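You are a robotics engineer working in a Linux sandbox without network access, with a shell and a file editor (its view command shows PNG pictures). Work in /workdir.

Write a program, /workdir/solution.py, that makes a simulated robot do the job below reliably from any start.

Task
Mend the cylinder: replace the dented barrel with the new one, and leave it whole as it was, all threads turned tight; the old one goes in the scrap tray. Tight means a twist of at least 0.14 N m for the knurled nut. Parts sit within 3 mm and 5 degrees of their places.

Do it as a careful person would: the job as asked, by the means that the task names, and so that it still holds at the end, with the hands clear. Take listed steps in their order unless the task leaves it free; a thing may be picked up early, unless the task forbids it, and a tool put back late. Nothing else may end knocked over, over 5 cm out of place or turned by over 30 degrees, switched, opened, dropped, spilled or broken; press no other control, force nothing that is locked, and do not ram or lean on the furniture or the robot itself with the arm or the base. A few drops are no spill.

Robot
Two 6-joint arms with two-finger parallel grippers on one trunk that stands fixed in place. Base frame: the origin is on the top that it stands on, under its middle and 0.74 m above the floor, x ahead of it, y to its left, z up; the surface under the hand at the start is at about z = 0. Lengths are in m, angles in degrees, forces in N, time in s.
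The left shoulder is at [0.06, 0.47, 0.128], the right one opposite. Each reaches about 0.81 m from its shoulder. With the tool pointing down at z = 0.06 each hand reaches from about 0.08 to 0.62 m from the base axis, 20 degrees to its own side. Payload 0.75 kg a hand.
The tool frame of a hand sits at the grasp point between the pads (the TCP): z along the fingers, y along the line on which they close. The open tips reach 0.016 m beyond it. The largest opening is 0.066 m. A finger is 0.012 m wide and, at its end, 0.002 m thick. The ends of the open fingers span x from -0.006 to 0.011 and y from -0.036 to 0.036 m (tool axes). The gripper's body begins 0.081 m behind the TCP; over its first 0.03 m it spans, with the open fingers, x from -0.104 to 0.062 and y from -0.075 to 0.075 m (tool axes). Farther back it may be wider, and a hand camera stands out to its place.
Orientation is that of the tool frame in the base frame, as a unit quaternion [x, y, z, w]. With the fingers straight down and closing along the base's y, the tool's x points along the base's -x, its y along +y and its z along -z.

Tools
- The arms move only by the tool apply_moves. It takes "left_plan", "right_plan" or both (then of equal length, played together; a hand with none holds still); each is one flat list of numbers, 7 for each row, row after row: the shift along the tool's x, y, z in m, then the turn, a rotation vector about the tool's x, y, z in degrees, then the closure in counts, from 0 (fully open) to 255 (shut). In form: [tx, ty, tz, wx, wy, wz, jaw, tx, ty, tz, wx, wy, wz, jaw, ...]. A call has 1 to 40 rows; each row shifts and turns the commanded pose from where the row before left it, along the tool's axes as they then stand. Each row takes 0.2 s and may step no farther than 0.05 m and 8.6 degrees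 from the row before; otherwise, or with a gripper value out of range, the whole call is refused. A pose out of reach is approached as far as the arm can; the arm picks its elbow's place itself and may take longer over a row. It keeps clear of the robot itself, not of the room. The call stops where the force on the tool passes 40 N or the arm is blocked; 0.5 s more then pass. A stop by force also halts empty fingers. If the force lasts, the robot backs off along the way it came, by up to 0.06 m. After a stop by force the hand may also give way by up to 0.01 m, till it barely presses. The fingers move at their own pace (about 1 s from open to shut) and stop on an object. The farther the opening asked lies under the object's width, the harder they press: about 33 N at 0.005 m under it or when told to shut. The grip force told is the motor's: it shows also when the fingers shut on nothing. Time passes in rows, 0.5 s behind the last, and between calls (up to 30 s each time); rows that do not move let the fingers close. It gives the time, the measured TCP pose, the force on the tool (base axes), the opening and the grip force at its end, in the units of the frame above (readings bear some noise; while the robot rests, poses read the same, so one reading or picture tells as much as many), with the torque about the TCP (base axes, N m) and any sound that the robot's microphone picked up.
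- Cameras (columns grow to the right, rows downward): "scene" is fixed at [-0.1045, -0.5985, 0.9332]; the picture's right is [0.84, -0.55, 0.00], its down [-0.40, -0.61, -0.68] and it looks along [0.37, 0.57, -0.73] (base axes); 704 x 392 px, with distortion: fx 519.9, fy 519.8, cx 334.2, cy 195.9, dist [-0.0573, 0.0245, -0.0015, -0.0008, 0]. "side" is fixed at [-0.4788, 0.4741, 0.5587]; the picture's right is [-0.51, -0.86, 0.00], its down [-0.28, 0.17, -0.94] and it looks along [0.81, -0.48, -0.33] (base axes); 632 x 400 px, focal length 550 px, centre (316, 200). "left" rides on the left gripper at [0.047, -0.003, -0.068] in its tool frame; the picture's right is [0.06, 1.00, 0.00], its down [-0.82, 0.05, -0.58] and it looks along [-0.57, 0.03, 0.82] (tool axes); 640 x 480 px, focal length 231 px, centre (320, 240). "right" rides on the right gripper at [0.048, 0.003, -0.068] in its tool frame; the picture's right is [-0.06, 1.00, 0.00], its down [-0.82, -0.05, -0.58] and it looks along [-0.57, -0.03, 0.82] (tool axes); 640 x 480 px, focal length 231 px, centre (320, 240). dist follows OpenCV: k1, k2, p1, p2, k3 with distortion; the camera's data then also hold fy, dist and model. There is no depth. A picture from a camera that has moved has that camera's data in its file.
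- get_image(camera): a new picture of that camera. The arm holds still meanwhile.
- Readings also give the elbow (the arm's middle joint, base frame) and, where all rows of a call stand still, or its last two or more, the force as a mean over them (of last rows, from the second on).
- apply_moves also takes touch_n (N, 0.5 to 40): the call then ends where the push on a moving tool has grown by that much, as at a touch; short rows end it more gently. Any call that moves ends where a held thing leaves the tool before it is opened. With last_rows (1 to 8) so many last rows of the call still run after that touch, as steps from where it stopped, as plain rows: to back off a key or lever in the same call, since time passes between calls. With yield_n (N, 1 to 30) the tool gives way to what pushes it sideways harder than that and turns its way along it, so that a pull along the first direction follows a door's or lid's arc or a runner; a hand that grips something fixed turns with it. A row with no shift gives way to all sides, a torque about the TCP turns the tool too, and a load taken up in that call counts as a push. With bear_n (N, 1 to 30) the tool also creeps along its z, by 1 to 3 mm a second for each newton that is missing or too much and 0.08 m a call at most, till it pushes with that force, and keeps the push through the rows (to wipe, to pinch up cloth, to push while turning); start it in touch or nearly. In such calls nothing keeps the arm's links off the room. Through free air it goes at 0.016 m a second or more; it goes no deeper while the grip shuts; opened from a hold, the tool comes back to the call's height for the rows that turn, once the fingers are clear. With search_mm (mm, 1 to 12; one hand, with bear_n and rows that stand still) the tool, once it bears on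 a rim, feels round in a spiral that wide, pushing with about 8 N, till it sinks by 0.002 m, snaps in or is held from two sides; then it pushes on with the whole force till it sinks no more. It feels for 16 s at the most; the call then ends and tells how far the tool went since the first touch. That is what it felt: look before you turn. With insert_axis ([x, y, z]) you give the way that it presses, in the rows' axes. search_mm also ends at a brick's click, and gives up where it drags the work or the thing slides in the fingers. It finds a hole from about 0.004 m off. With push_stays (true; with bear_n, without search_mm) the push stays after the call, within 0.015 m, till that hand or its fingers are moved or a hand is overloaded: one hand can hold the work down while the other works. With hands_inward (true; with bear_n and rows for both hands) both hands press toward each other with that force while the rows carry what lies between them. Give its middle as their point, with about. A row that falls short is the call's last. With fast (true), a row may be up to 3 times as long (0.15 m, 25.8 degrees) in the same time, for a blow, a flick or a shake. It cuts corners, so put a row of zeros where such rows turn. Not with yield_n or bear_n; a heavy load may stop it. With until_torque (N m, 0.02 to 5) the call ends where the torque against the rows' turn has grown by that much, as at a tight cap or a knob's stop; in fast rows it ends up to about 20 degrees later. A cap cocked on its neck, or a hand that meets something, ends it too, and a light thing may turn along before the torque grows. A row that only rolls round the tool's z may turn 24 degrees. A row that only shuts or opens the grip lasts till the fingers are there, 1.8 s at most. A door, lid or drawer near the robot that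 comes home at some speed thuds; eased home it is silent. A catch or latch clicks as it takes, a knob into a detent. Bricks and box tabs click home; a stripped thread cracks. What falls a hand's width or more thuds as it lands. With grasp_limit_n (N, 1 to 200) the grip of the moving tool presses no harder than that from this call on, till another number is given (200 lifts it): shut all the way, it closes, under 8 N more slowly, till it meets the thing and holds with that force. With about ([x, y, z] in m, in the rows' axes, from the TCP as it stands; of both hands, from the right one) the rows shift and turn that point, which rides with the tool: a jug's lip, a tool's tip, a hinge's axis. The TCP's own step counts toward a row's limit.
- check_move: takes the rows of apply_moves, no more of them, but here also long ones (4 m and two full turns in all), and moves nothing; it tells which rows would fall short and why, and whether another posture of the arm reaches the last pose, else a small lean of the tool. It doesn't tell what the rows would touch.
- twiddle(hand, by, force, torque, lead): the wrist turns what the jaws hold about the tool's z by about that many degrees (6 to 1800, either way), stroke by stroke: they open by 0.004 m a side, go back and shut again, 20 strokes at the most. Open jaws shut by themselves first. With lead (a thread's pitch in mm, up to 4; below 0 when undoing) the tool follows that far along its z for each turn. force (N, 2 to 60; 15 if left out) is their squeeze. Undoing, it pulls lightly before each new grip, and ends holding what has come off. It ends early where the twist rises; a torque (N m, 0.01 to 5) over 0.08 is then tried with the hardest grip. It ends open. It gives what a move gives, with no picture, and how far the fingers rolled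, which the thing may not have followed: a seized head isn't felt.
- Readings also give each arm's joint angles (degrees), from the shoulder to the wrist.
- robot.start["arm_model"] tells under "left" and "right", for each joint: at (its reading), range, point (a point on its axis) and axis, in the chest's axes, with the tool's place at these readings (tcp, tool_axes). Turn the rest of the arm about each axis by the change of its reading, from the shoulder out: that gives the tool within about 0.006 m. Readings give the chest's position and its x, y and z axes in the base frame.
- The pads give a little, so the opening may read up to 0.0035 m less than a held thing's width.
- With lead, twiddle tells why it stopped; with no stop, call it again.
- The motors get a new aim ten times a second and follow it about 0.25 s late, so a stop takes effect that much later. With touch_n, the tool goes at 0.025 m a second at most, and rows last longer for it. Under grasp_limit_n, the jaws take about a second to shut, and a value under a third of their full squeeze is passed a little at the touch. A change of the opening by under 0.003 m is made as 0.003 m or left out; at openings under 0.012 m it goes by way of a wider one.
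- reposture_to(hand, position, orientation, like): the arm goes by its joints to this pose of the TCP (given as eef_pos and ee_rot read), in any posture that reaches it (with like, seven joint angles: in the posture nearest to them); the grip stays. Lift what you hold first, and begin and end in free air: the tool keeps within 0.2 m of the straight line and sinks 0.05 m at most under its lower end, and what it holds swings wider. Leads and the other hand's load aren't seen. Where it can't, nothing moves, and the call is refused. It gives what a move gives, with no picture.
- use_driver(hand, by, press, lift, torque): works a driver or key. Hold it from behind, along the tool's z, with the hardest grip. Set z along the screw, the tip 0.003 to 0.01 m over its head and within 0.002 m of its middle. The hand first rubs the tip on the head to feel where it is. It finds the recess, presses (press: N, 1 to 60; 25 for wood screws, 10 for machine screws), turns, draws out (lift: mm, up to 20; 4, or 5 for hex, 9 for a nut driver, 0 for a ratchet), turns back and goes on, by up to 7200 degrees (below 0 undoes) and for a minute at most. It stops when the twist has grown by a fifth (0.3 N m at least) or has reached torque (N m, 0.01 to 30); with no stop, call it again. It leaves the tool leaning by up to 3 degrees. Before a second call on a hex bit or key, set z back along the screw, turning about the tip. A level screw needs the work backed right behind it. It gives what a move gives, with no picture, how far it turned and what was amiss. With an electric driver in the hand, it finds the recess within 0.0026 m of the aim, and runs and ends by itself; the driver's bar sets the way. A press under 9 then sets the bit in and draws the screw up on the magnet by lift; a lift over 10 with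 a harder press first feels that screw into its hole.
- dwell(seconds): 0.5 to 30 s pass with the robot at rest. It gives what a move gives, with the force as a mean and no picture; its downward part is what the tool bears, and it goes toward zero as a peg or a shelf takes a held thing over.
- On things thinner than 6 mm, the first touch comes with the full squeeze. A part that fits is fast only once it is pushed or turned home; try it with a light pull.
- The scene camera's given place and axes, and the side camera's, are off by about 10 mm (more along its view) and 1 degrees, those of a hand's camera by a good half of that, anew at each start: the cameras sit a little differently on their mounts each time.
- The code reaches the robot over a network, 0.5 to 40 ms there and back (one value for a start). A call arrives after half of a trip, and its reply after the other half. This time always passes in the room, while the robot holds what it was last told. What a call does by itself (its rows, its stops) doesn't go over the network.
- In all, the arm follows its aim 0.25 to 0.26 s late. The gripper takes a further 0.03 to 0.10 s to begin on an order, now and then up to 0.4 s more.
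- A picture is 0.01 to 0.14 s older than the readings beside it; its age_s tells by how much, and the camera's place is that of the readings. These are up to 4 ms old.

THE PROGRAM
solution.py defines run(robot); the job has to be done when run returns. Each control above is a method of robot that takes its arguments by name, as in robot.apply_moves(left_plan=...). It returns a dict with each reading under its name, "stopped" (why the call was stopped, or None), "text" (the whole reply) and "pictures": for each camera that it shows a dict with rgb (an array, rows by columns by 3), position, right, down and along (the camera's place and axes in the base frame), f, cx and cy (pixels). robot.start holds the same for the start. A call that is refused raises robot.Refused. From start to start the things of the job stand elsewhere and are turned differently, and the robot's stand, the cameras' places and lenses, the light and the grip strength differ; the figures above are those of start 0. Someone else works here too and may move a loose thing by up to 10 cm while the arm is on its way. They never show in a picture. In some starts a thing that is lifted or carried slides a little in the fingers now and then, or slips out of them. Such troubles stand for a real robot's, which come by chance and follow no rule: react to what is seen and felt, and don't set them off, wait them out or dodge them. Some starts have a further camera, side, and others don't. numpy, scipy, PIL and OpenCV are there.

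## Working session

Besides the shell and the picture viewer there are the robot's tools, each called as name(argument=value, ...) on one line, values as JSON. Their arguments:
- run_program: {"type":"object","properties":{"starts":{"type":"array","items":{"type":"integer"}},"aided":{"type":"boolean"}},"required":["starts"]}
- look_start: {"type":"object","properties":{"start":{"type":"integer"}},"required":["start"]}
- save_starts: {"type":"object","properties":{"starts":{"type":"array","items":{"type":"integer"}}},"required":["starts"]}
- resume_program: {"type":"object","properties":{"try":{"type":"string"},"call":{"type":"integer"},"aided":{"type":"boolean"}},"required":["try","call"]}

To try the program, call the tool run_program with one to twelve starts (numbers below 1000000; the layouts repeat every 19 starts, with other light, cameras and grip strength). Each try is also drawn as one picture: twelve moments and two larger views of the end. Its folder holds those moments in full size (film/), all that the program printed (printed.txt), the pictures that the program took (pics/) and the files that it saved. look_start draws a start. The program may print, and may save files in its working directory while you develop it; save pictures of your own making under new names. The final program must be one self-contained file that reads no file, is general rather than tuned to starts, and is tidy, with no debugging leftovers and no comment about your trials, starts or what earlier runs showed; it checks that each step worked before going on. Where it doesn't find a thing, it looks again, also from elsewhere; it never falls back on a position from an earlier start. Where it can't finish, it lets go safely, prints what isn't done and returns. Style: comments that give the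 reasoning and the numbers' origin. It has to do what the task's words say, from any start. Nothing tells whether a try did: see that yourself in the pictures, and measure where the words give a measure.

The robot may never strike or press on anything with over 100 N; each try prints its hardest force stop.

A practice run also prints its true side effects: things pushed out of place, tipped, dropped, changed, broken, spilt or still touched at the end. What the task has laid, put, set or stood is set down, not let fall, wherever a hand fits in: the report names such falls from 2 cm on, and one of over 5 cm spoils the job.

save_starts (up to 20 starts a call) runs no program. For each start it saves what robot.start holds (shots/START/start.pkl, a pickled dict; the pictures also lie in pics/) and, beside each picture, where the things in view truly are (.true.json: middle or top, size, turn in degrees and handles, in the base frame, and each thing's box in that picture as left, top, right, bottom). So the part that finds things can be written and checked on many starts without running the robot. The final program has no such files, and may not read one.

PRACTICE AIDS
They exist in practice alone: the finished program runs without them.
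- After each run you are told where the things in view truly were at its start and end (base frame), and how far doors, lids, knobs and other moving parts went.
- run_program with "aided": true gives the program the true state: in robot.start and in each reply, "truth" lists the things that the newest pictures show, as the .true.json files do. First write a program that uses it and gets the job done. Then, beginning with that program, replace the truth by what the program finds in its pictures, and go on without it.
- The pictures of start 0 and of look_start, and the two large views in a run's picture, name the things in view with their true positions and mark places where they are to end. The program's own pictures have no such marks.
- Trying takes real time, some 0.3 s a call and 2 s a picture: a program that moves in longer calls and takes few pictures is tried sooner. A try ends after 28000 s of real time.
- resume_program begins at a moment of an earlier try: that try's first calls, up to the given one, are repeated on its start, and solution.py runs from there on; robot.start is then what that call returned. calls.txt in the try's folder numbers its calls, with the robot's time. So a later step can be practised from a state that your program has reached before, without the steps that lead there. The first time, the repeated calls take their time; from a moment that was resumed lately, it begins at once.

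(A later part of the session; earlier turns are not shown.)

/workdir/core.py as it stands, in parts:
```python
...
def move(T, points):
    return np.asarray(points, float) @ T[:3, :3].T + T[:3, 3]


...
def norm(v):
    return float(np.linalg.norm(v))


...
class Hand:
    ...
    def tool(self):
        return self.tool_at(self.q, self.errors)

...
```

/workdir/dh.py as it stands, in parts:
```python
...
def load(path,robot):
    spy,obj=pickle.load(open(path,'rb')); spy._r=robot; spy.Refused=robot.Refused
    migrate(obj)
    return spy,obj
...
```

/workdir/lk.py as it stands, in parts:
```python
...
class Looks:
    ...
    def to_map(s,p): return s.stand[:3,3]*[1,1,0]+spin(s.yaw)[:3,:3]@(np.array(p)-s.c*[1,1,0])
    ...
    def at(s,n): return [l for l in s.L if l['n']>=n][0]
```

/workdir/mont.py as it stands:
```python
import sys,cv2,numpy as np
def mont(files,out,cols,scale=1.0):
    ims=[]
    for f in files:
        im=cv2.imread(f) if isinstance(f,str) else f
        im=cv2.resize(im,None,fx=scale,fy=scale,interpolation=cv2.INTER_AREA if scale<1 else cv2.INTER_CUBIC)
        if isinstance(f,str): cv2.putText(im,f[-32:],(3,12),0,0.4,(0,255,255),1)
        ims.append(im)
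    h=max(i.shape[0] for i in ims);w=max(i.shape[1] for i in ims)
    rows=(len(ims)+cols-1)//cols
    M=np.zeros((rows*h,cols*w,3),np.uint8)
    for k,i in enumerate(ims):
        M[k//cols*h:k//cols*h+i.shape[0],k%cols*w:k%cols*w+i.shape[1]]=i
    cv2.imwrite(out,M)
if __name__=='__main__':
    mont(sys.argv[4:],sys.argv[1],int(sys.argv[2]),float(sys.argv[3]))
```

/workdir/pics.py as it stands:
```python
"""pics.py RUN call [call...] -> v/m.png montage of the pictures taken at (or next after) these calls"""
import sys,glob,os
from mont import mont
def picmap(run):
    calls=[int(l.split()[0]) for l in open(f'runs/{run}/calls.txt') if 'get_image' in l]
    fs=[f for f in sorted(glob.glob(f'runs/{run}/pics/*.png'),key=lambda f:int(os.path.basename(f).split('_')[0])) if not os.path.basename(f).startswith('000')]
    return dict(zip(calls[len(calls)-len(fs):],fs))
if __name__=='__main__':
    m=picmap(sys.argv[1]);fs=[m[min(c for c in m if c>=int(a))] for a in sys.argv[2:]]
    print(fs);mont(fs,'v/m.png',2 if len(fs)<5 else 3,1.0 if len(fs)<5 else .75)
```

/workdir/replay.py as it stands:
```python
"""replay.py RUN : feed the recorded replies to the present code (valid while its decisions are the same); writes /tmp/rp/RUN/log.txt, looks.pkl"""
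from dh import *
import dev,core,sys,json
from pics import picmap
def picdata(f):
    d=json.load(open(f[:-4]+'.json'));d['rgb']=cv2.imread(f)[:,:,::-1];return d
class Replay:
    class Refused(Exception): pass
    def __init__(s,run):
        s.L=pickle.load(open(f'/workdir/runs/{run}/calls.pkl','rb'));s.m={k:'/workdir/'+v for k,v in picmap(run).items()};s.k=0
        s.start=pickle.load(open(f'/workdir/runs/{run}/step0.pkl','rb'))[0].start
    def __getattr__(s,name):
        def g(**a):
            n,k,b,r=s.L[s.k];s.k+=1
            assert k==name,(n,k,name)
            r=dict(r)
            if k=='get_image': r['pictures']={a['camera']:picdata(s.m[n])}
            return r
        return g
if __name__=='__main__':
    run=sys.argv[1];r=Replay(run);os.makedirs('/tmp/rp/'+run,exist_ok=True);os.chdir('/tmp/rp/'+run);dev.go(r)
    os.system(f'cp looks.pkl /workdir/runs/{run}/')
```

```bash
cd /workdir && python3 - <<'E'
from lk import *
import glob,re
K=Looks('031_start57');l=K.at(718);h=[h for h in K.job.hands if h.name=='left'][0]
for n in (716,718,720):
    l=K.at(n);tool=l['camera']@inv(h.mount);print(l['n'],np.round(tool[:3,3]*1e3,1),'z',np.round(tool[:3,2],2),'x',np.round(tool[:3,0],2),'nut',np.round(move(l['parts'][4][0],[0,0,.01])*1e3,1),[ (np.round(K.to_map(t['centre'])*1e3),t['tilt']) for t in l['truth'] if 'nut' in t['name'] and t['centre'][1]>.5])
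print(np.round(h.mount[:3,3]*1e3,1))
# tighten statistics
for run in sorted(glob.glob('runs/031_start*'))[:12]:
    L=pickle.load(open(run+'/calls.pkl','rb'));seq=[];out=[]
    for n,k,a,r in L+[(0,'',{},{})]:
        hn='left' if 'left_plan' in a else 'right';rows=np.array(a.get(hn+'_plan',[])).reshape(-1,7)
        if len(rows) in (3,4) and rows[-1,6]==255 and abs(rows[:,:5]).max()==0 and 2.9<rows[:,5].sum()<6.1: seq.append((r[hn+'_eef_pos'],r[hn+'_force']))
        elif seq:
            p=np.array([s[0] for s in seq]);f=np.array([s[1] for s in seq]);out.append('%d:%.1f/%d'%(len(seq),np.linalg.norm(p-p[0],axis=1).max()*1e3,np.linalg.norm(f[:,:2],axis=1).max()));seq=[]
    print(run[-2:],' '.join(out))
E
grep -h 'tighten' runs/031_start{60,63,64,69,75}/log.txt | cut -c10-150; python3 pics.py 031_start57 716 718
```

```text
718 [357.  524.4  96.3] z [-0.7  -0.02 -0.71] x [-0.71 -0.01  0.7 ] nut [349.8 526.3  10.2] [(array([350., 525.,  11.]), 90)]
718 [357.  524.4  96.3] z [-0.7  -0.02 -0.71] x [-0.71 -0.01  0.7 ] nut [349.8 526.3  10.2] [(array([350., 525.,  11.]), 90)]
720 [356.7 523.2  41. ] z [-0.7  -0.01 -0.71] x [-0.71 -0.    0.7 ] nut [349.6 525.9   9.9] [(array([350., 525.,  11.]), 90)]
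[ 54.2   0.2 -79.2]
57 10:1.4/4
59 14:1.0/6 23:2.1/6 11:0.6/5 7:0.4/5
60 12:0.2/3 24:2.1/3 5:0.1/1 8:0.9/4
63 9:0.4/3 14:0.5/2 7:0.7/2 9:0.6/4
64 11:0.5/9 30:1.2/6 4:0.3/5 7:1.2/7
69 15:4.6/8 25:0.6/2 4:0.1/2 5:0.4/3
70 11:0.4/5 7:0.2/4 28:0.4/4 13:2.1/3 7:0.5/5
71 30:16.9/27 3:0.1/1 22:1.1/2 6:0.1/2 6:0.1/3
72 
74 
75 7:0.5/4 23:2.1/4 8:0.2/3 8:1.0/5
77 11:0.7/3 19:1.0/5 5:0.4/3 7:0.6/4
  tighten True [ 0.03  0.03  0.16  0.1   0.09 -0.    0.09  0.13  0.15  0.18  0.19  0.22] 0.0203 32.8
   tighten True [-0.04 -0.02  0.02  0.03 -0.01  0.07  0.05  0.04  0.04  0.08  0.04  0.13  0.17  0.15  0.13  0.09  0.1  -0.    0.08  0.14  0.1
   tighten True [0.11 0.15 0.17 0.22 0.23] 0.0203 33.3
   tighten True [0.02 0.02 0.1  0.11 0.1  0.15 0.21 0.24] 0.0203 32.6
   tighten True [0.08 0.06 0.09 0.09 0.14 0.15 0.19 0.18 0.22] 0.0202 32.8
   tighten True [ 0.02 -0.04  0.05  0.05  0.08  0.07  0.03  0.09  0.1   0.1   0.14  0.18  0.19  0.22] 0.0202 33.3
   tighten True [0.01 0.06 0.11 0.15 0.16 0.22 0.26] 0.0202 33.3
   tighten True [0.04 0.09 0.05 0.11 0.15 0.16 0.17 0.21 0.2 ] 0.0204 33.3
  tighten True [-0.05  0.01 -0.04  0.08  0.05  0.15  0.15  0.16  0.17  0.2   0.25] 0.0205 32.7
   tighten True [-0.04 -0.03 -0.02 -0.04 -0.03  0.    0.01 -0.01  0.    0.04 -0.01  0.02  0.04  0.04  0.06  0.07  0.12  0.07  0.13  0.15  0.2
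   tighten True [0.18 0.17 0.18 0.21] 0.0205 32.7
   tighten True [0.07 0.13 0.11 0.17 0.19 0.17 0.23] 0.0202 33.2
  tighten True [0.02 0.06 0.14 0.14 0.18 0.15 0.14 0.15 0.14 0.05 0.08 0.11 0.18 0.18 0.23] 0.0199 33.5
   tighten True [-0.01 -0.01 -0.02 -0.01 -0.01 -0.02 -0.01  0.01  0.03  0.    0.05  0.07  0.02  0.03  0.08  0.05  0.09  0.08  0.06  0.07  0.1
   tighten True [0.15 0.16 0.24 0.25] 0.0205 33.2
   tighten True [0.1  0.12 0.15 0.23 0.21] 0.0204 33.1
  tighten True [-0.    0.08  0.12  0.14  0.18  0.18  0.21] 0.0203 33.5
   tighten True [ 0.03 -0.01  0.03  0.04 -0.01  0.07  0.06  0.09  0.11  0.11  0.13  0.17  0.17  0.15  0.15  0.06  0.02 -0.    0.14  0.17  0.1
   tighten True [0.04 0.05 0.02 0.13 0.12 0.17 0.18 0.23] 0.0203 32.6
   tighten True [ 0.01 -0.07  0.08  0.1   0.13  0.18  0.23  0.22] 0.0204 33.0
['runs/031_start57/pics/774_left.png', 'runs/031_start57/pics/774_left.png']
```

View /workdir/v/m.png

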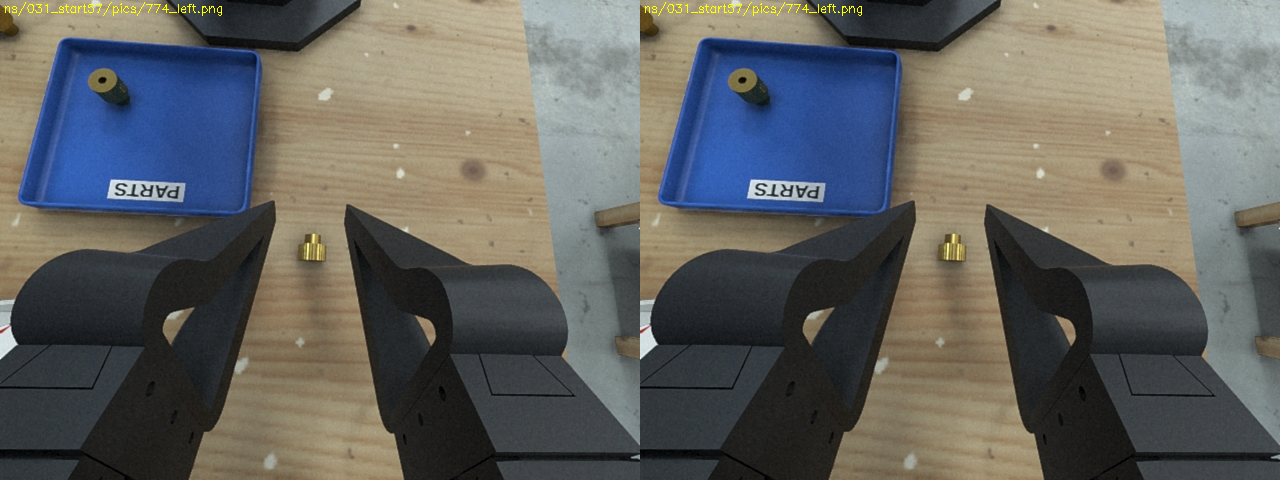

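```bash
cd /workdir && ls runs/031_start57/film | tail -5; python3 - <<'E'
import cv2,glob
f=sorted(glob.glob('runs/031_start57/film/*'))
im=cv2.imread('runs/031_start57/film.png');print(im.shape)
h=im.shape[0];cv2.imwrite('v/m.png',im[int(h*.56):])
E
```

```text
07_535s.png
08_740s.png
09_867s.png
10_1015s.png
11_1179s.png
(1000, 1280, 3)
```

View /workdir/v/m.png

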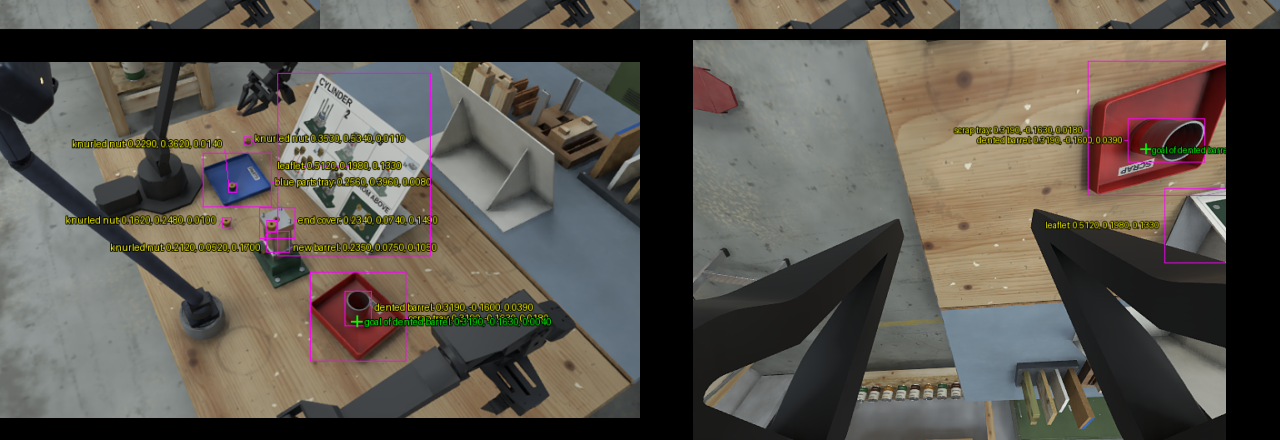

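```bash
cd /workdir && python3 - <<'E'
from dh import *
L=pickle.load(open('runs/031_start57/calls.pkl','rb'))
R={n:r for n,k,a,r in L}
for n in range(733,740): print(n,R[n]['left_force'],R[n]['left_moment'])
F=np.array(R[737]['left_force'])-R[735]['left_force'];M=np.array(R[737]['left_moment'])-R[735]['left_moment']
rz=-.024;rx=(rz*F[0]-M[1])/F[2];ry=(M[0]+rz*F[1])/F[2];print(rx,ry)
z=np.array([-.7,-.01,-.71]);x=np.array([-.71,0,.7]);r=np.array([rx,ry,rz]);print('tool',r@x,r@z)
im=cv2.imread('runs/031_start57/film/11_1179s.png');print(im.shape)
h,w=im.shape[:2]
cv2.imwrite('v/m.png',np.hstack([cv2.resize(im[0:int(.3*h),int(.3*w):int(.3*w)+int(.3*h)],(560,560),interpolation=cv2.INTER_CUBIC),cv2.resize(im[int(.55*h):int(.55*h)+int(.45*h),int(.68*w):int(.68*w)+int(.45*h)],(560,560),interpolation=cv2.INTER_CUBIC)]))
E
```

```text
733 [-4.1, -0.9, 2.2] [-0.02, 0.13, -0.02]
734 [-2.4, -0.4, 1.3] [-0.02, 0.19, 0.02]
735 [-2.2, 0.4, 2.4] [-0.03, 0.18, -0.01]
736 [-12.9, -1.8, 11.8] [0.04, -1.69, -0.11]
737 [-14.2, -1.7, 22.0] [0.09, -2.35, -0.14]
738 [-13.6, -1.6, 21.7] [0.08, -2.37, -0.18]
739 [0.8, 0.0, -3.4] [0.06, -0.22, -0.03]
0.14377551020408164 0.008693877551020407
tool -0.11888061224489795 -0.08368979591836735
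(400, 640, 3)
```

View /workdir/v/m.png

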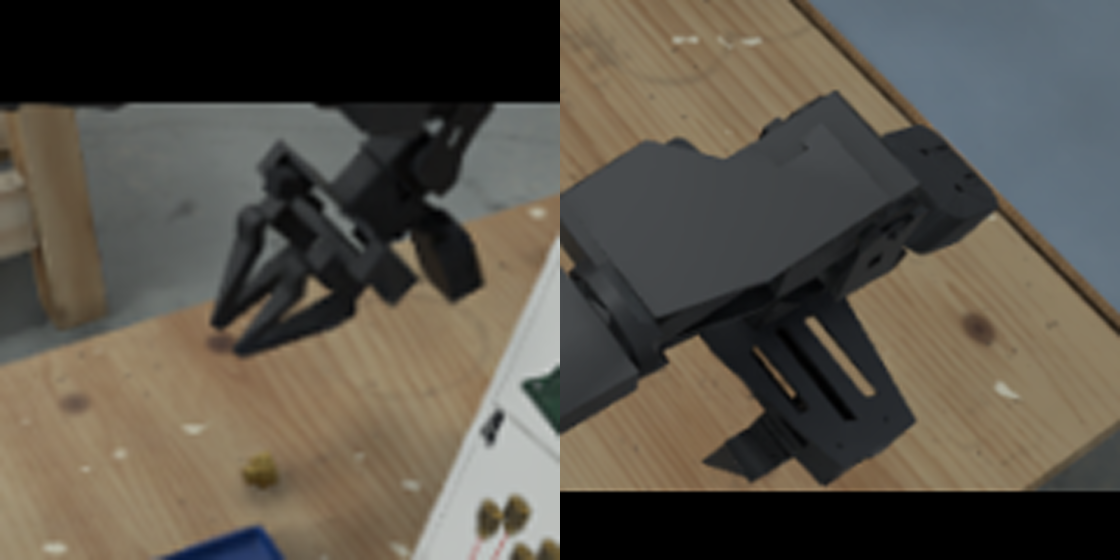

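```bash
cd /workdir && cp -r src src_031 && wc -l src/*.py && cat src/p3*.py
```

```text
   84 src/p0_head.py
  265 src/p1_edges.py
   49 src/p2_shapes.py
  394 src/p3_hand.py
  129 src/p4_bench.py
  270 src/p5_things.py
  211 src/p6_plan.py
  455 src/p7_job.py
 1857 total
# ---------------------------------------------------------------- one arm

OPEN, SHUT = 0, 255
TIP = 16 * MM                                             # the fingertips lie this far beyond the TCP
FLIP = pose(axes=np.diag([-1.0, 1.0, -1.0]))              # fingers down, camera on the robot's side
SLACK = np.radians([0.13, 1.05, 0.42, 0.1, 0.27, 0.17])  # half the dead band of each joint, from step tests
SAG = np.radians([0.5, 2.0, 1.2, 0.6, 0.8, 0.6])         # the most that gravity and chance shift those bands
LOCAL_ERROR = spread_of(0.7, 0.15)                        # what joint offsets leave unexplained
WAIST = math.radians(76.5)                                # check_move: at 77 degrees the arm meets the trunk


class Trouble(Exception):
    """A step did not work out."""


class Missing(Trouble):
    """A part does not show where it should."""

    def __init__(self, part, view):
        super().__init__(f"the {part.name} is not where it was")
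        self.views = [view]


MISHAPS = (Trouble, ValueError)   # a picture that shows too little can leave a fit without a solution


class Hand:
    """An arm with its camera. Poses are the hand's true ones, as far as the pictures have shown them.

    The motors' readings are off by a shifted base, an offset in each joint and a small rest that changes from
    place to place; a Kalman filter learns all three from pictures of the cylinder.
    """

    def __init__(self, robot, name):
        self.robot, self.name = robot, name
        start = robot.start
        model = start["arm_model"][name]
        chest = pose(start["chest position"], np.array(start["chest axes"]).T)
        self.live = [k for k, (low, high) in enumerate(model["range"]) if high > low]
        self.limits = np.radians(np.array(model["range"])[self.live])
        self.limits[0, 1] = WAIST
        self.rest = np.radians(np.array(model["at"])[self.live])
        self.axes = np.array(model["axis"])[self.live] @ chest[:3, :3].T
        self.axes /= np.linalg.norm(self.axes, axis=1, keepdims=True)
        self.pivots = move(chest, np.array(model["point"])[self.live])
        self.rest_pose = chest @ pose(model["tcp"], Rotation.from_matrix(np.array(model["tool_axes"]).T).as_matrix())
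        self.arm_length = norm(self.pivots[2] - self.pivots[1]) + norm(self.pivots[4] - self.pivots[2])
        self.hand_length = norm(self.rest_pose[:3, 3] - self.pivots[4])
        self.side = np.sign(self.pivots[1, 1])
        self.sense = np.sign(self.axes[5] @ self.rest_pose[:3, 2])
        self.given_mount = inv(self.rest_pose) @ Picture(start["pictures"][name]).given
        self.mount = self.wood = self.softness = None
        self.part = self.hold = self.grasp = None            # what it holds, that part's pose in it, and how it took it
        self.axis = -UP                                      # the way that the fingers point while they turn a nut
        self.errors = np.zeros(18)
        self.doubt = linalg.block_diag(spread_of([25, 25, 6], [0.3, 0.3, 3]), np.eye(6) * math.radians(2.5) ** 2, LOCAL_ERROR)
        self.q, self.jaw, self.reply = self.rest.copy(), OPEN, start
        self.gap = start[name + "_finger_gap"]
        self.aim, self.middle = self.rest.copy(), np.zeros(6)

    # -- kinematics

    def forward(self, q):
        """The pose that the motors would read, and its Jacobian."""
        T, J = np.eye(4), np.zeros((6, 6))
        for k in range(6):
            J[:3, k], J[3:, k] = move(T, self.pivots[k]), T[:3, :3] @ self.axes[k]
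            R = rot(self.axes[k] * (q[k] - self.rest[k]))
            T = T @ pose(self.pivots[k] - R @ self.pivots[k], R)
        T = T @ self.rest_pose
        J[:3] = np.cross(J[3:].T, T[:3, 3] - J[:3].T).T
        return T, J

    def inverse(self, T, q, limits):
        """Joint angles near q for a pose, and by how much they miss it (m; a degree counts as 0.5 mm)."""
        q, weight = q.copy(), np.array([1, 1, 1, 0.03, 0.03, 0.03])
        for _ in range(40):
            F, J = self.forward(q)
            miss = weight * np.r_[T[:3, 3] - F[:3, 3], rotvec(T[:3, :3] @ F[:3, :3].T)]
            J = J * weight[:, None]
            # A joint that is at its end and would go farther is left out.
            for _ in range(2):
                step = np.linalg.solve(J.T @ J + 1e-7 * np.eye(6), J.T @ miss)
                J[:, np.where(step > 0, q >= limits[:, 1], q <= limits[:, 0])] = 0
            q = np.clip(q + step * min(1.0, 0.4 / max(abs(step).max(), 1e-9)), *limits.T)
            if abs(step).max() < 1e-5:
                break
        return q, norm(miss)

    def tool_at(self, q, errors):
        return twist(errors[:6]) @ self.forward(q + errors[6:12])[0] @ twist(errors[12:])

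    @property
    def tool(self):
        return self.tool_at(self.q, self.errors)

    @property
    def base(self):
        """The robot's base frame on the map."""
        return shift(*self.errors[:2]) @ spin(math.degrees(self.errors[5]))

    @property
    def shoulder(self):
        return move(self.base, self.pivots[1])

    @property
    def camera(self):
        return self.tool @ self.mount

    @property
    def held(self):
        return self.tool @ self.hold

    def joints_for(self, T, near):
        e = self.errors
        q, miss = self.inverse(inv(twist(e[:6])) @ T @ inv(twist(e[12:])), near + e[6:12], self.limits + e[6:12, None])
        return q - e[6:12], miss

    def waist_for(self, wrists):
        """What the first joint reads with the wrist at these places, taken from the shoulder."""
        x, y = np.moveaxis(wrists[..., :2] @ self.base[:2, :2], -1, 0)
        return np.arctan2(-self.side * y, x) - self.errors[6]

    def slope(self):
        """How the tool's pose, in its own axes, changes with each of the 18 errors."""
        back = inv(self.tool)
        return np.array([untwist(back @ self.tool_at(self.q, self.errors + d)) for d in 1e-5 * np.eye(18)]).T / 1e-5

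    # -- readings

    def read(self, reply):
        """Take the joint angles from a reply, refined by its TCP position, which has more digits."""
        self.reply, self.gap = reply, reply[self.name + "_finger_gap"]
        q = np.radians(np.array(reply[self.name + "_joint angles"])[self.live])
        F, J = self.forward(q)
        turn = Rotation.from_quat(reply[self.name + "_ee_rot"]).as_matrix()
        weight = 1 / np.array([0.12 * MM] * 3 + [0.0008] * 3)
        miss = np.r_[reply[self.name + "_eef_pos"] - F[:3, 3], rotvec(turn @ F[:3, :3].T)]
        q = q + np.linalg.lstsq(np.r_[J * weight[:, None], np.eye(6) / 0.0007], np.r_[miss * weight, np.zeros(6)], rcond=None)[0]
        # The local error fades with the way travelled (over about 0.1 m), and every move adds a little doubt about it.
        keep = math.exp(-norm((q - self.q) * [4, 4, 4, 2, 2, 0.7]))
        fade = np.r_[np.ones(12), np.full(6, keep)]
        self.errors, self.doubt = self.errors * fade, self.doubt * np.outer(fade, fade)
        self.doubt[12:, 12:] += (1.03 - keep ** 2) * LOCAL_ERROR
        self.q = q

    def picture(self):
        """A new picture, in which the fingers are marked as hiding what lies behind them."""
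        pic = Picture(self.robot.get_image(camera=self.name)["pictures"][self.name])
        if self.mount is None:
            self.mount, self.wood = self.find_mount(pic), wood_tint(pic)
            self.softness = self.find_softness(pic)
        pic.sharpen(self.softness)
        mask = np.zeros(pic.free.shape, np.uint8)
        for side in (-1, 1):
            outline = (FINGER_OUTLINE + [0, self.gap / 2, 0]) * [1, side, 1]
            cv2.fillPoly(mask, [np.rint(pic.project(move(inv(self.mount), outline))).astype(np.int32)], 1)
        pic.free = cv2.dilate(mask, np.ones((7, 7), np.uint8)) == 0
        return pic

    def find_mount(self, pic):
        """Where the camera truly sits on the hand, from the dark outline of the open fingers."""
        fingers, back = finger_shape(self.gap), inv(self.given_mount)
        points, ways = fingers.points[::2], fingers.ways[::2]
        flesh = np.outer(np.sign(points[:, 1]), [0, self.gap / 2 + 8 * MM, 0]) + [4 * MM, 0, -5 * MM]
        pixels, inward = in_picture(pic, self.given_mount, points, ways)
        inward *= np.sign((inward * (pic.project(move(back, flesh)) - pixels)).sum(1, keepdims=True))
        grey = cv2.GaussianBlur(np.log(pic.image.mean(2) + 20), (0, 0), 1.5)
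        best = np.zeros(3)
        for span, step in ((18, 2), (2.8, 0.7)):
            axis = np.arange(-span, span + 1e-9, step) * MM
            grid = best + np.stack(np.meshgrid(axis, axis, axis), -1).reshape(-1, 3)
            pixels = pic.project(move(back, points - grid[:, None]))
            dark, light = [ndimage.map_coordinates(grey, np.moveaxis(pixels + d * inward, -1, 0)[::-1], order=0, mode="nearest")
                           for d in (2.5 * step, -2.5 * step)]
            best = grid[np.clip(light - dark, -0.5, 0.5).sum(1).argmax()]
        camera = pose(best) @ self.given_mount
        M, _ = fit_pose(lambda M: (move(M, fingers.points), fingers.ways @ M[:3, :3].T), pic, camera, camera,
                        spread_of(4, 1), [4, 3, 3, 2, 2, 1.5, 1, 1, 0.8, 0.8])
        if support(pic, camera, [(fingers, M)])[0] < 0.6:
            raise Trouble(f"the {self.name} camera does not show the fingers clearly")
        return inv(M) @ camera

    def find_softness(self, pic):
        """How much sharpening brings this camera's edges to the contrast of a crisp one's, which are 0.7 pixels wide."""
        fingers = finger_shape(self.gap)
        slopes = pic.contrast(*in_picture(pic, self.mount, fingers.points, fingers.ways), 5)[1]
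        width = np.median(0.5 * slopes.sum(1) / slopes.max(1)) / math.sqrt(2 * math.pi)
        return float(np.clip(3 * (width - 0.7), 0, 2))

    def locate(self, pic, things, hiding=()):
        """Correct the hand's pose from a picture of things that stand fixed. Returns whether they were recognised."""
        tool, camera, slope = self.tool, self.camera, self.slope()
        dice, best = np.random.default_rng(0), (0.0, None)
        for attempt in range(6):
            wide = slope @ self.doubt @ slope.T + (spread_of(1.5, 0.4) if attempt else spread_of(0.2, 0.05))
            guess = tool @ twist(dice.multivariate_normal(np.zeros(6), wide) * (attempt > 1)) @ inv(tool)
            points, ways = visible_edges(pic, camera, moved(guess, things), hiding)
            if len(points) < 80:
                continue
            # Three standard deviations of the picture's shift, for things 0.15 m away.
            reach = 3 * pic.f * math.sqrt(np.trace(wide[3:, 3:]) / 3 + np.trace(wide[:3, :3]) / 3 / 0.15 ** 2)
            if reach > 5:
                guess = best_shift(pic, camera, points, ways, min(round(reach), 40)) @ guess
            M, _ = fit_pose(lambda M: visible_edges(pic, camera, moved(M @ guess, things), hiding), pic, camera, tool,
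                            4 * wide, [3, 3, 2, 2, 1.5, 1.5, 1, 1] if reach > 5 else [2, 1.5, 1.5, 1, 1])
            best = max(best, (support(pic, camera, moved(M @ guess, things), hiding)[0], M @ guess), key=first)
            if best[0] > 0.75:
                break
        self.score = best[0]  #dev
        if best[0] > 0.66:
            self.correct(pic, things, hiding, best[1])
        return best[0] > 0.66

    def correct(self, pic, things, hiding, motion):
        """The filter's update, for things that appear moved by about `motion` from their true places."""
        tool, camera, slope, before = self.tool, self.camera, self.slope(), self.errors
        M, noise = fit_pose(lambda M: visible_edges(pic, camera, moved(M @ motion, things), hiding), pic, camera, tool,
                            spread_of(10, 3), [1, 0.8, 0.8])
        seen = inv(M @ motion) @ tool
        gain = self.doubt @ slope.T @ np.linalg.inv(slope @ self.doubt @ slope.T + noise + spread_of(0.05, 0.02))
        # Large corrections are not linear, so the update is repeated about its own result.
        for _ in range(3):
            self.errors = before + gain @ (untwist(inv(self.tool) @ seen) + slope @ (self.errors - before))
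        self.doubt = self.doubt - gain @ slope @ self.doubt
        self.doubt = (self.doubt + self.doubt.T) / 2

    # -- moving

    def anchor(self):
        """Rows count from a commanded pose that is never told. This sets it outright, to where the arm rests."""
        self.aim = np.clip(self.q + self.middle, *self.limits.T)
        T, like = self.forward(self.aim)[0], np.zeros(7)
        like[self.live] = np.degrees(self.aim)
        try:
            self.read(self.robot.reposture_to(hand=self.name, position=T[:3, 3].tolist(), like=like.tolist(),
                                              orientation=Rotation.from_matrix(T[:3, :3]).as_quat().tolist()))
        except self.robot.Refused as refusal:
            raise Trouble(f"the {self.name} arm is stuck: {refusal}") from refusal

    def call(self, rows, aim, **options):
        """Play rows that end at this aim. Returns whether a rise in torque ended them; any other stop is trouble."""
        try:
            reply = self.robot.apply_moves(**{self.name + "_plan": [float(x) for row in rows for x in row]}, **options)
        except self.robot.Refused as refusal:
            raise Trouble(f"a move was refused: {refusal}") from refusal
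        self.read(reply)
        stopped = reply["stopped"]
        self.aim = self.q.copy() if stopped else aim
        if stopped and "torque grew" in stopped:
            return True
        if stopped or "out of reach" in reply["text"]:
            self.anchor()
            raise Trouble(stopped or f"the {self.name} arm fell short")
        return False

    def follow(self, path):
        """Go through these joint angles, one row each, leading every joint by its dead band.

        A joint that is to stay is aimed near the middle of its band, as it would creep at the edge.
        """
        aims, q, travel = [self.aim], self.q, np.zeros(6)
        lead = 0.3 * np.clip(self.aim - q - self.middle, -SLACK, SLACK)
        for goal in path:
            step = goal - q
            lead = np.where(abs(step) > 3e-4, np.sign(step) * SLACK, lead)
            travel = np.where(step * travel >= 0, travel + step, step)
            q, aim = goal, np.clip(goal + self.middle + lead, self.limits[:, 0] + 0.003, self.limits[:, 1] + 0.002)
            d = untwist(inv(self.forward(aims[-1])[0]) @ self.forward(aim)[0])
            count = math.ceil(max(norm(d[:3]) / 0.04, norm(d[3:]) / math.radians(8), 1e-6))
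            aims += list(np.linspace(aims[-1], aim, count + 1)[1:])
        for begin in range(0, len(aims) - 1, 39):
            part = aims[begin:begin + 40]
            poses = [self.forward(aim)[0] for aim in part]
            steps = [untwist(inv(a) @ b) for a, b in zip(poses, poses[1:])] + [np.zeros(6)]
            self.call([[*d[:3], *np.degrees(d[3:]), self.jaw] for d in steps], part[-1])
        # What a driven joint falls short by is partly chance and partly the band's middle, which moves with gravity.
        self.middle = self.middle + np.select([abs(travel) > 0.03, abs(travel) > 3e-4], [0.7, 0.35]) * (q - self.q)
        lag = self.aim - self.q
        self.middle = np.clip(np.clip(self.middle, lag - 1.1 * SLACK - 0.002, lag + 1.1 * SLACK + 0.002), -SAG, SAG)

    def line_to(self, T, step):
        """Poses along the straight line from here to T, where a turn about the fingers goes the way the wrist allows."""
        last, miss = self.joints_for(T, self.guess_joints(T))
        if miss > 3 * MM:
            raise Trouble(f"the {self.name} hand cannot reach {np.round(T[:3, 3], 3)}")
        here, turn = self.tool[:3, 3], abs(last - self.q)
        count = 1 + math.ceil(max(norm(T[:3, 3] - here) / step, (turn[0] + turn[5]) / math.radians(7), turn[3:5].sum() / math.radians(5), 1e-6))
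        tools = np.array([self.tool_at(q, self.errors) for q in np.linspace(self.q, last, count)])
        tools[:, :3, 3] = np.linspace(here, T[:3, 3], count)
        return tools

    def guess_joints(self, T):
        """A first guess for the inverse kinematics: elbow up, waist towards T, wrist roll within its range."""
        q = np.radians([0, 5, 85, 0, 90, 0])
        for joint in (0, 5):
            F, J = self.forward(q)
            have, want = (F[:2, 3] - self.pivots[1, :2], T[:2, 3] - self.shoulder[:2]) if joint == 0 else (F[:2, 1], T[:2, 1])
            q[joint] = math.atan2(have[0] * want[1] - have[1] * want[0], have @ want) * np.sign(J[5, joint])
        return q

    def go_through(self, tools):
        path = [self.q]
        for T in tools:
            path.append(self.joints_for(T, path[-1])[0])
        self.follow(path[1:])

    def go(self, T, step=0.025):
        self.go_through(self.line_to(T, step)[1:])

    def feel_to(self, T, stride):
        """Go straight up or down to T in short legs, and stop where something is in the way. Returns how far short that was.

        The force reading is mostly friction. But the arm is soft, so it falls short where it is blocked, and pushes with
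        only some newtons for each millimetre of that. In free air it falls short by up to half a degree of the shoulder.
        """
        way = T[2, 3] - self.tool[2, 3]
        blocked, middle = math.radians(0.7) * abs(self.forward(self.q)[1][2, 1]), self.middle

        def short():
            return (T[2, 3] - self.tool[2, 3]) * np.sign(way)

        for left in np.r_[np.linspace(abs(way), 0, 1 + math.ceil(abs(way) / stride))[1:], -1.5 * MM]:
            if short() > 2 * MM or left >= 0:
                self.go(shift(z=-left * np.sign(way)) @ T, 0.004)
                if short() - left > blocked:
                    self.middle = middle
                    break
        return max(short(), 0.0)

    def raised(self, T, height):
        """The pose from which the shoulder alone lowers the hand by this much, to T."""
        q = self.joints_for(T, self.q)[0]
        q[1] += height / self.forward(q)[1][2, 1]
        return self.tool_at(q, self.errors)

    def dip(self, depth):
        """Lower the hand by the shoulder alone. All other joints stick, so it keeps to its line within 0.2 mm or so."""
        self.follow([self.q - np.eye(6)[1] * depth / self.forward(self.q)[1][2, 1]])

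    def settle(self, T, within=0.5 * MM, along=1.5 * MM, degrees=0.8, point=np.eye(4), tries=12):
        """Trim the pose till `point` (a pose in the hand) is where T would bring it. Returns whether it got there.

        Each move ends some tenths of a millimetre off by chance, and the more so the more the big joints take part.
        """
        allowed = np.r_[within, within, along, np.radians([degrees, degrees, degrees])]
        for attempt in range(tries + 1):
            def miss(q):
                return untwist(inv(T @ point) @ self.tool_at(q, self.errors) @ point) / allowed

            now = miss(self.q)
            if max(norm(now[:2]), abs(now[2]), norm(now[3:5]), abs(now[5])) < 1:
                return True
            slope = np.array([miss(self.q + d) - now for d in 1e-5 * np.eye(6)]).T / 1e-5
            for joints in ([0, 4], [0, 3, 4, 5], [0, 2, 3, 4, 5], [0, 1, 2, 3, 4, 5]):
                step = np.zeros(6)
                step[joints] = -np.linalg.lstsq(slope[:, joints], now, rcond=None)[0]
                if abs(now + slope @ step).max() < 0.6:
                    break
            if attempt < tries:
                self.follow([np.clip(self.q + step * min(1.0, 0.02 / abs(step).max()), *self.limits.T)])
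        return False

    @property
    def grips(self):
        """The pads give, so the opening reads up to 3.5 mm short."""
        return self.jaw == SHUT and max(self.grasp.width - 4 * MM, 0.5 * MM) < self.gap < self.grasp.width + 2.5 * MM

    @property
    def ajar(self):
        """The jaw's value that frees the part: 243 counts span the full opening of 66 mm."""
        return OPEN if self.grasp is None else float(243 * (1 - self.grasp.opening / 0.066))

    def set_jaw(self, jaw):
        self.jaw = jaw
        self.call([[0] * 6 + [jaw]] * 2, self.aim)

    @property
    def roll(self):
        """The last joint's aim in degrees; it grows clockwise as seen from behind the hand, as when doing up a nut."""
        return self.sense * math.degrees(self.aim[5])

    def roll_to(self, roll, jaw, step=23.9, **options):
        """Set the fingers, then turn the last joint alone. Returns whether a rise in torque ended that."""
        turn = roll - self.roll
        count = max(1, min(37, math.ceil(abs(turn) / step)))
        rows = [[0] * 6 + [jaw]] * (jaw != self.jaw) + [[0] * 5 + [turn / count, jaw]] * count + [[0] * 6 + [jaw]] * 2
        self.jaw = jaw
        return self.call(rows, np.r_[self.aim[:5], self.sense * math.radians(roll)], **options)

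    @property
    def torque(self):
        """The torque that the hand puts on what it holds, about the fingers' axis; positive when doing up."""
        return -float(self.forward(self.q)[0][:3, 2] @ self.reply[self.name + "_moment"])
```

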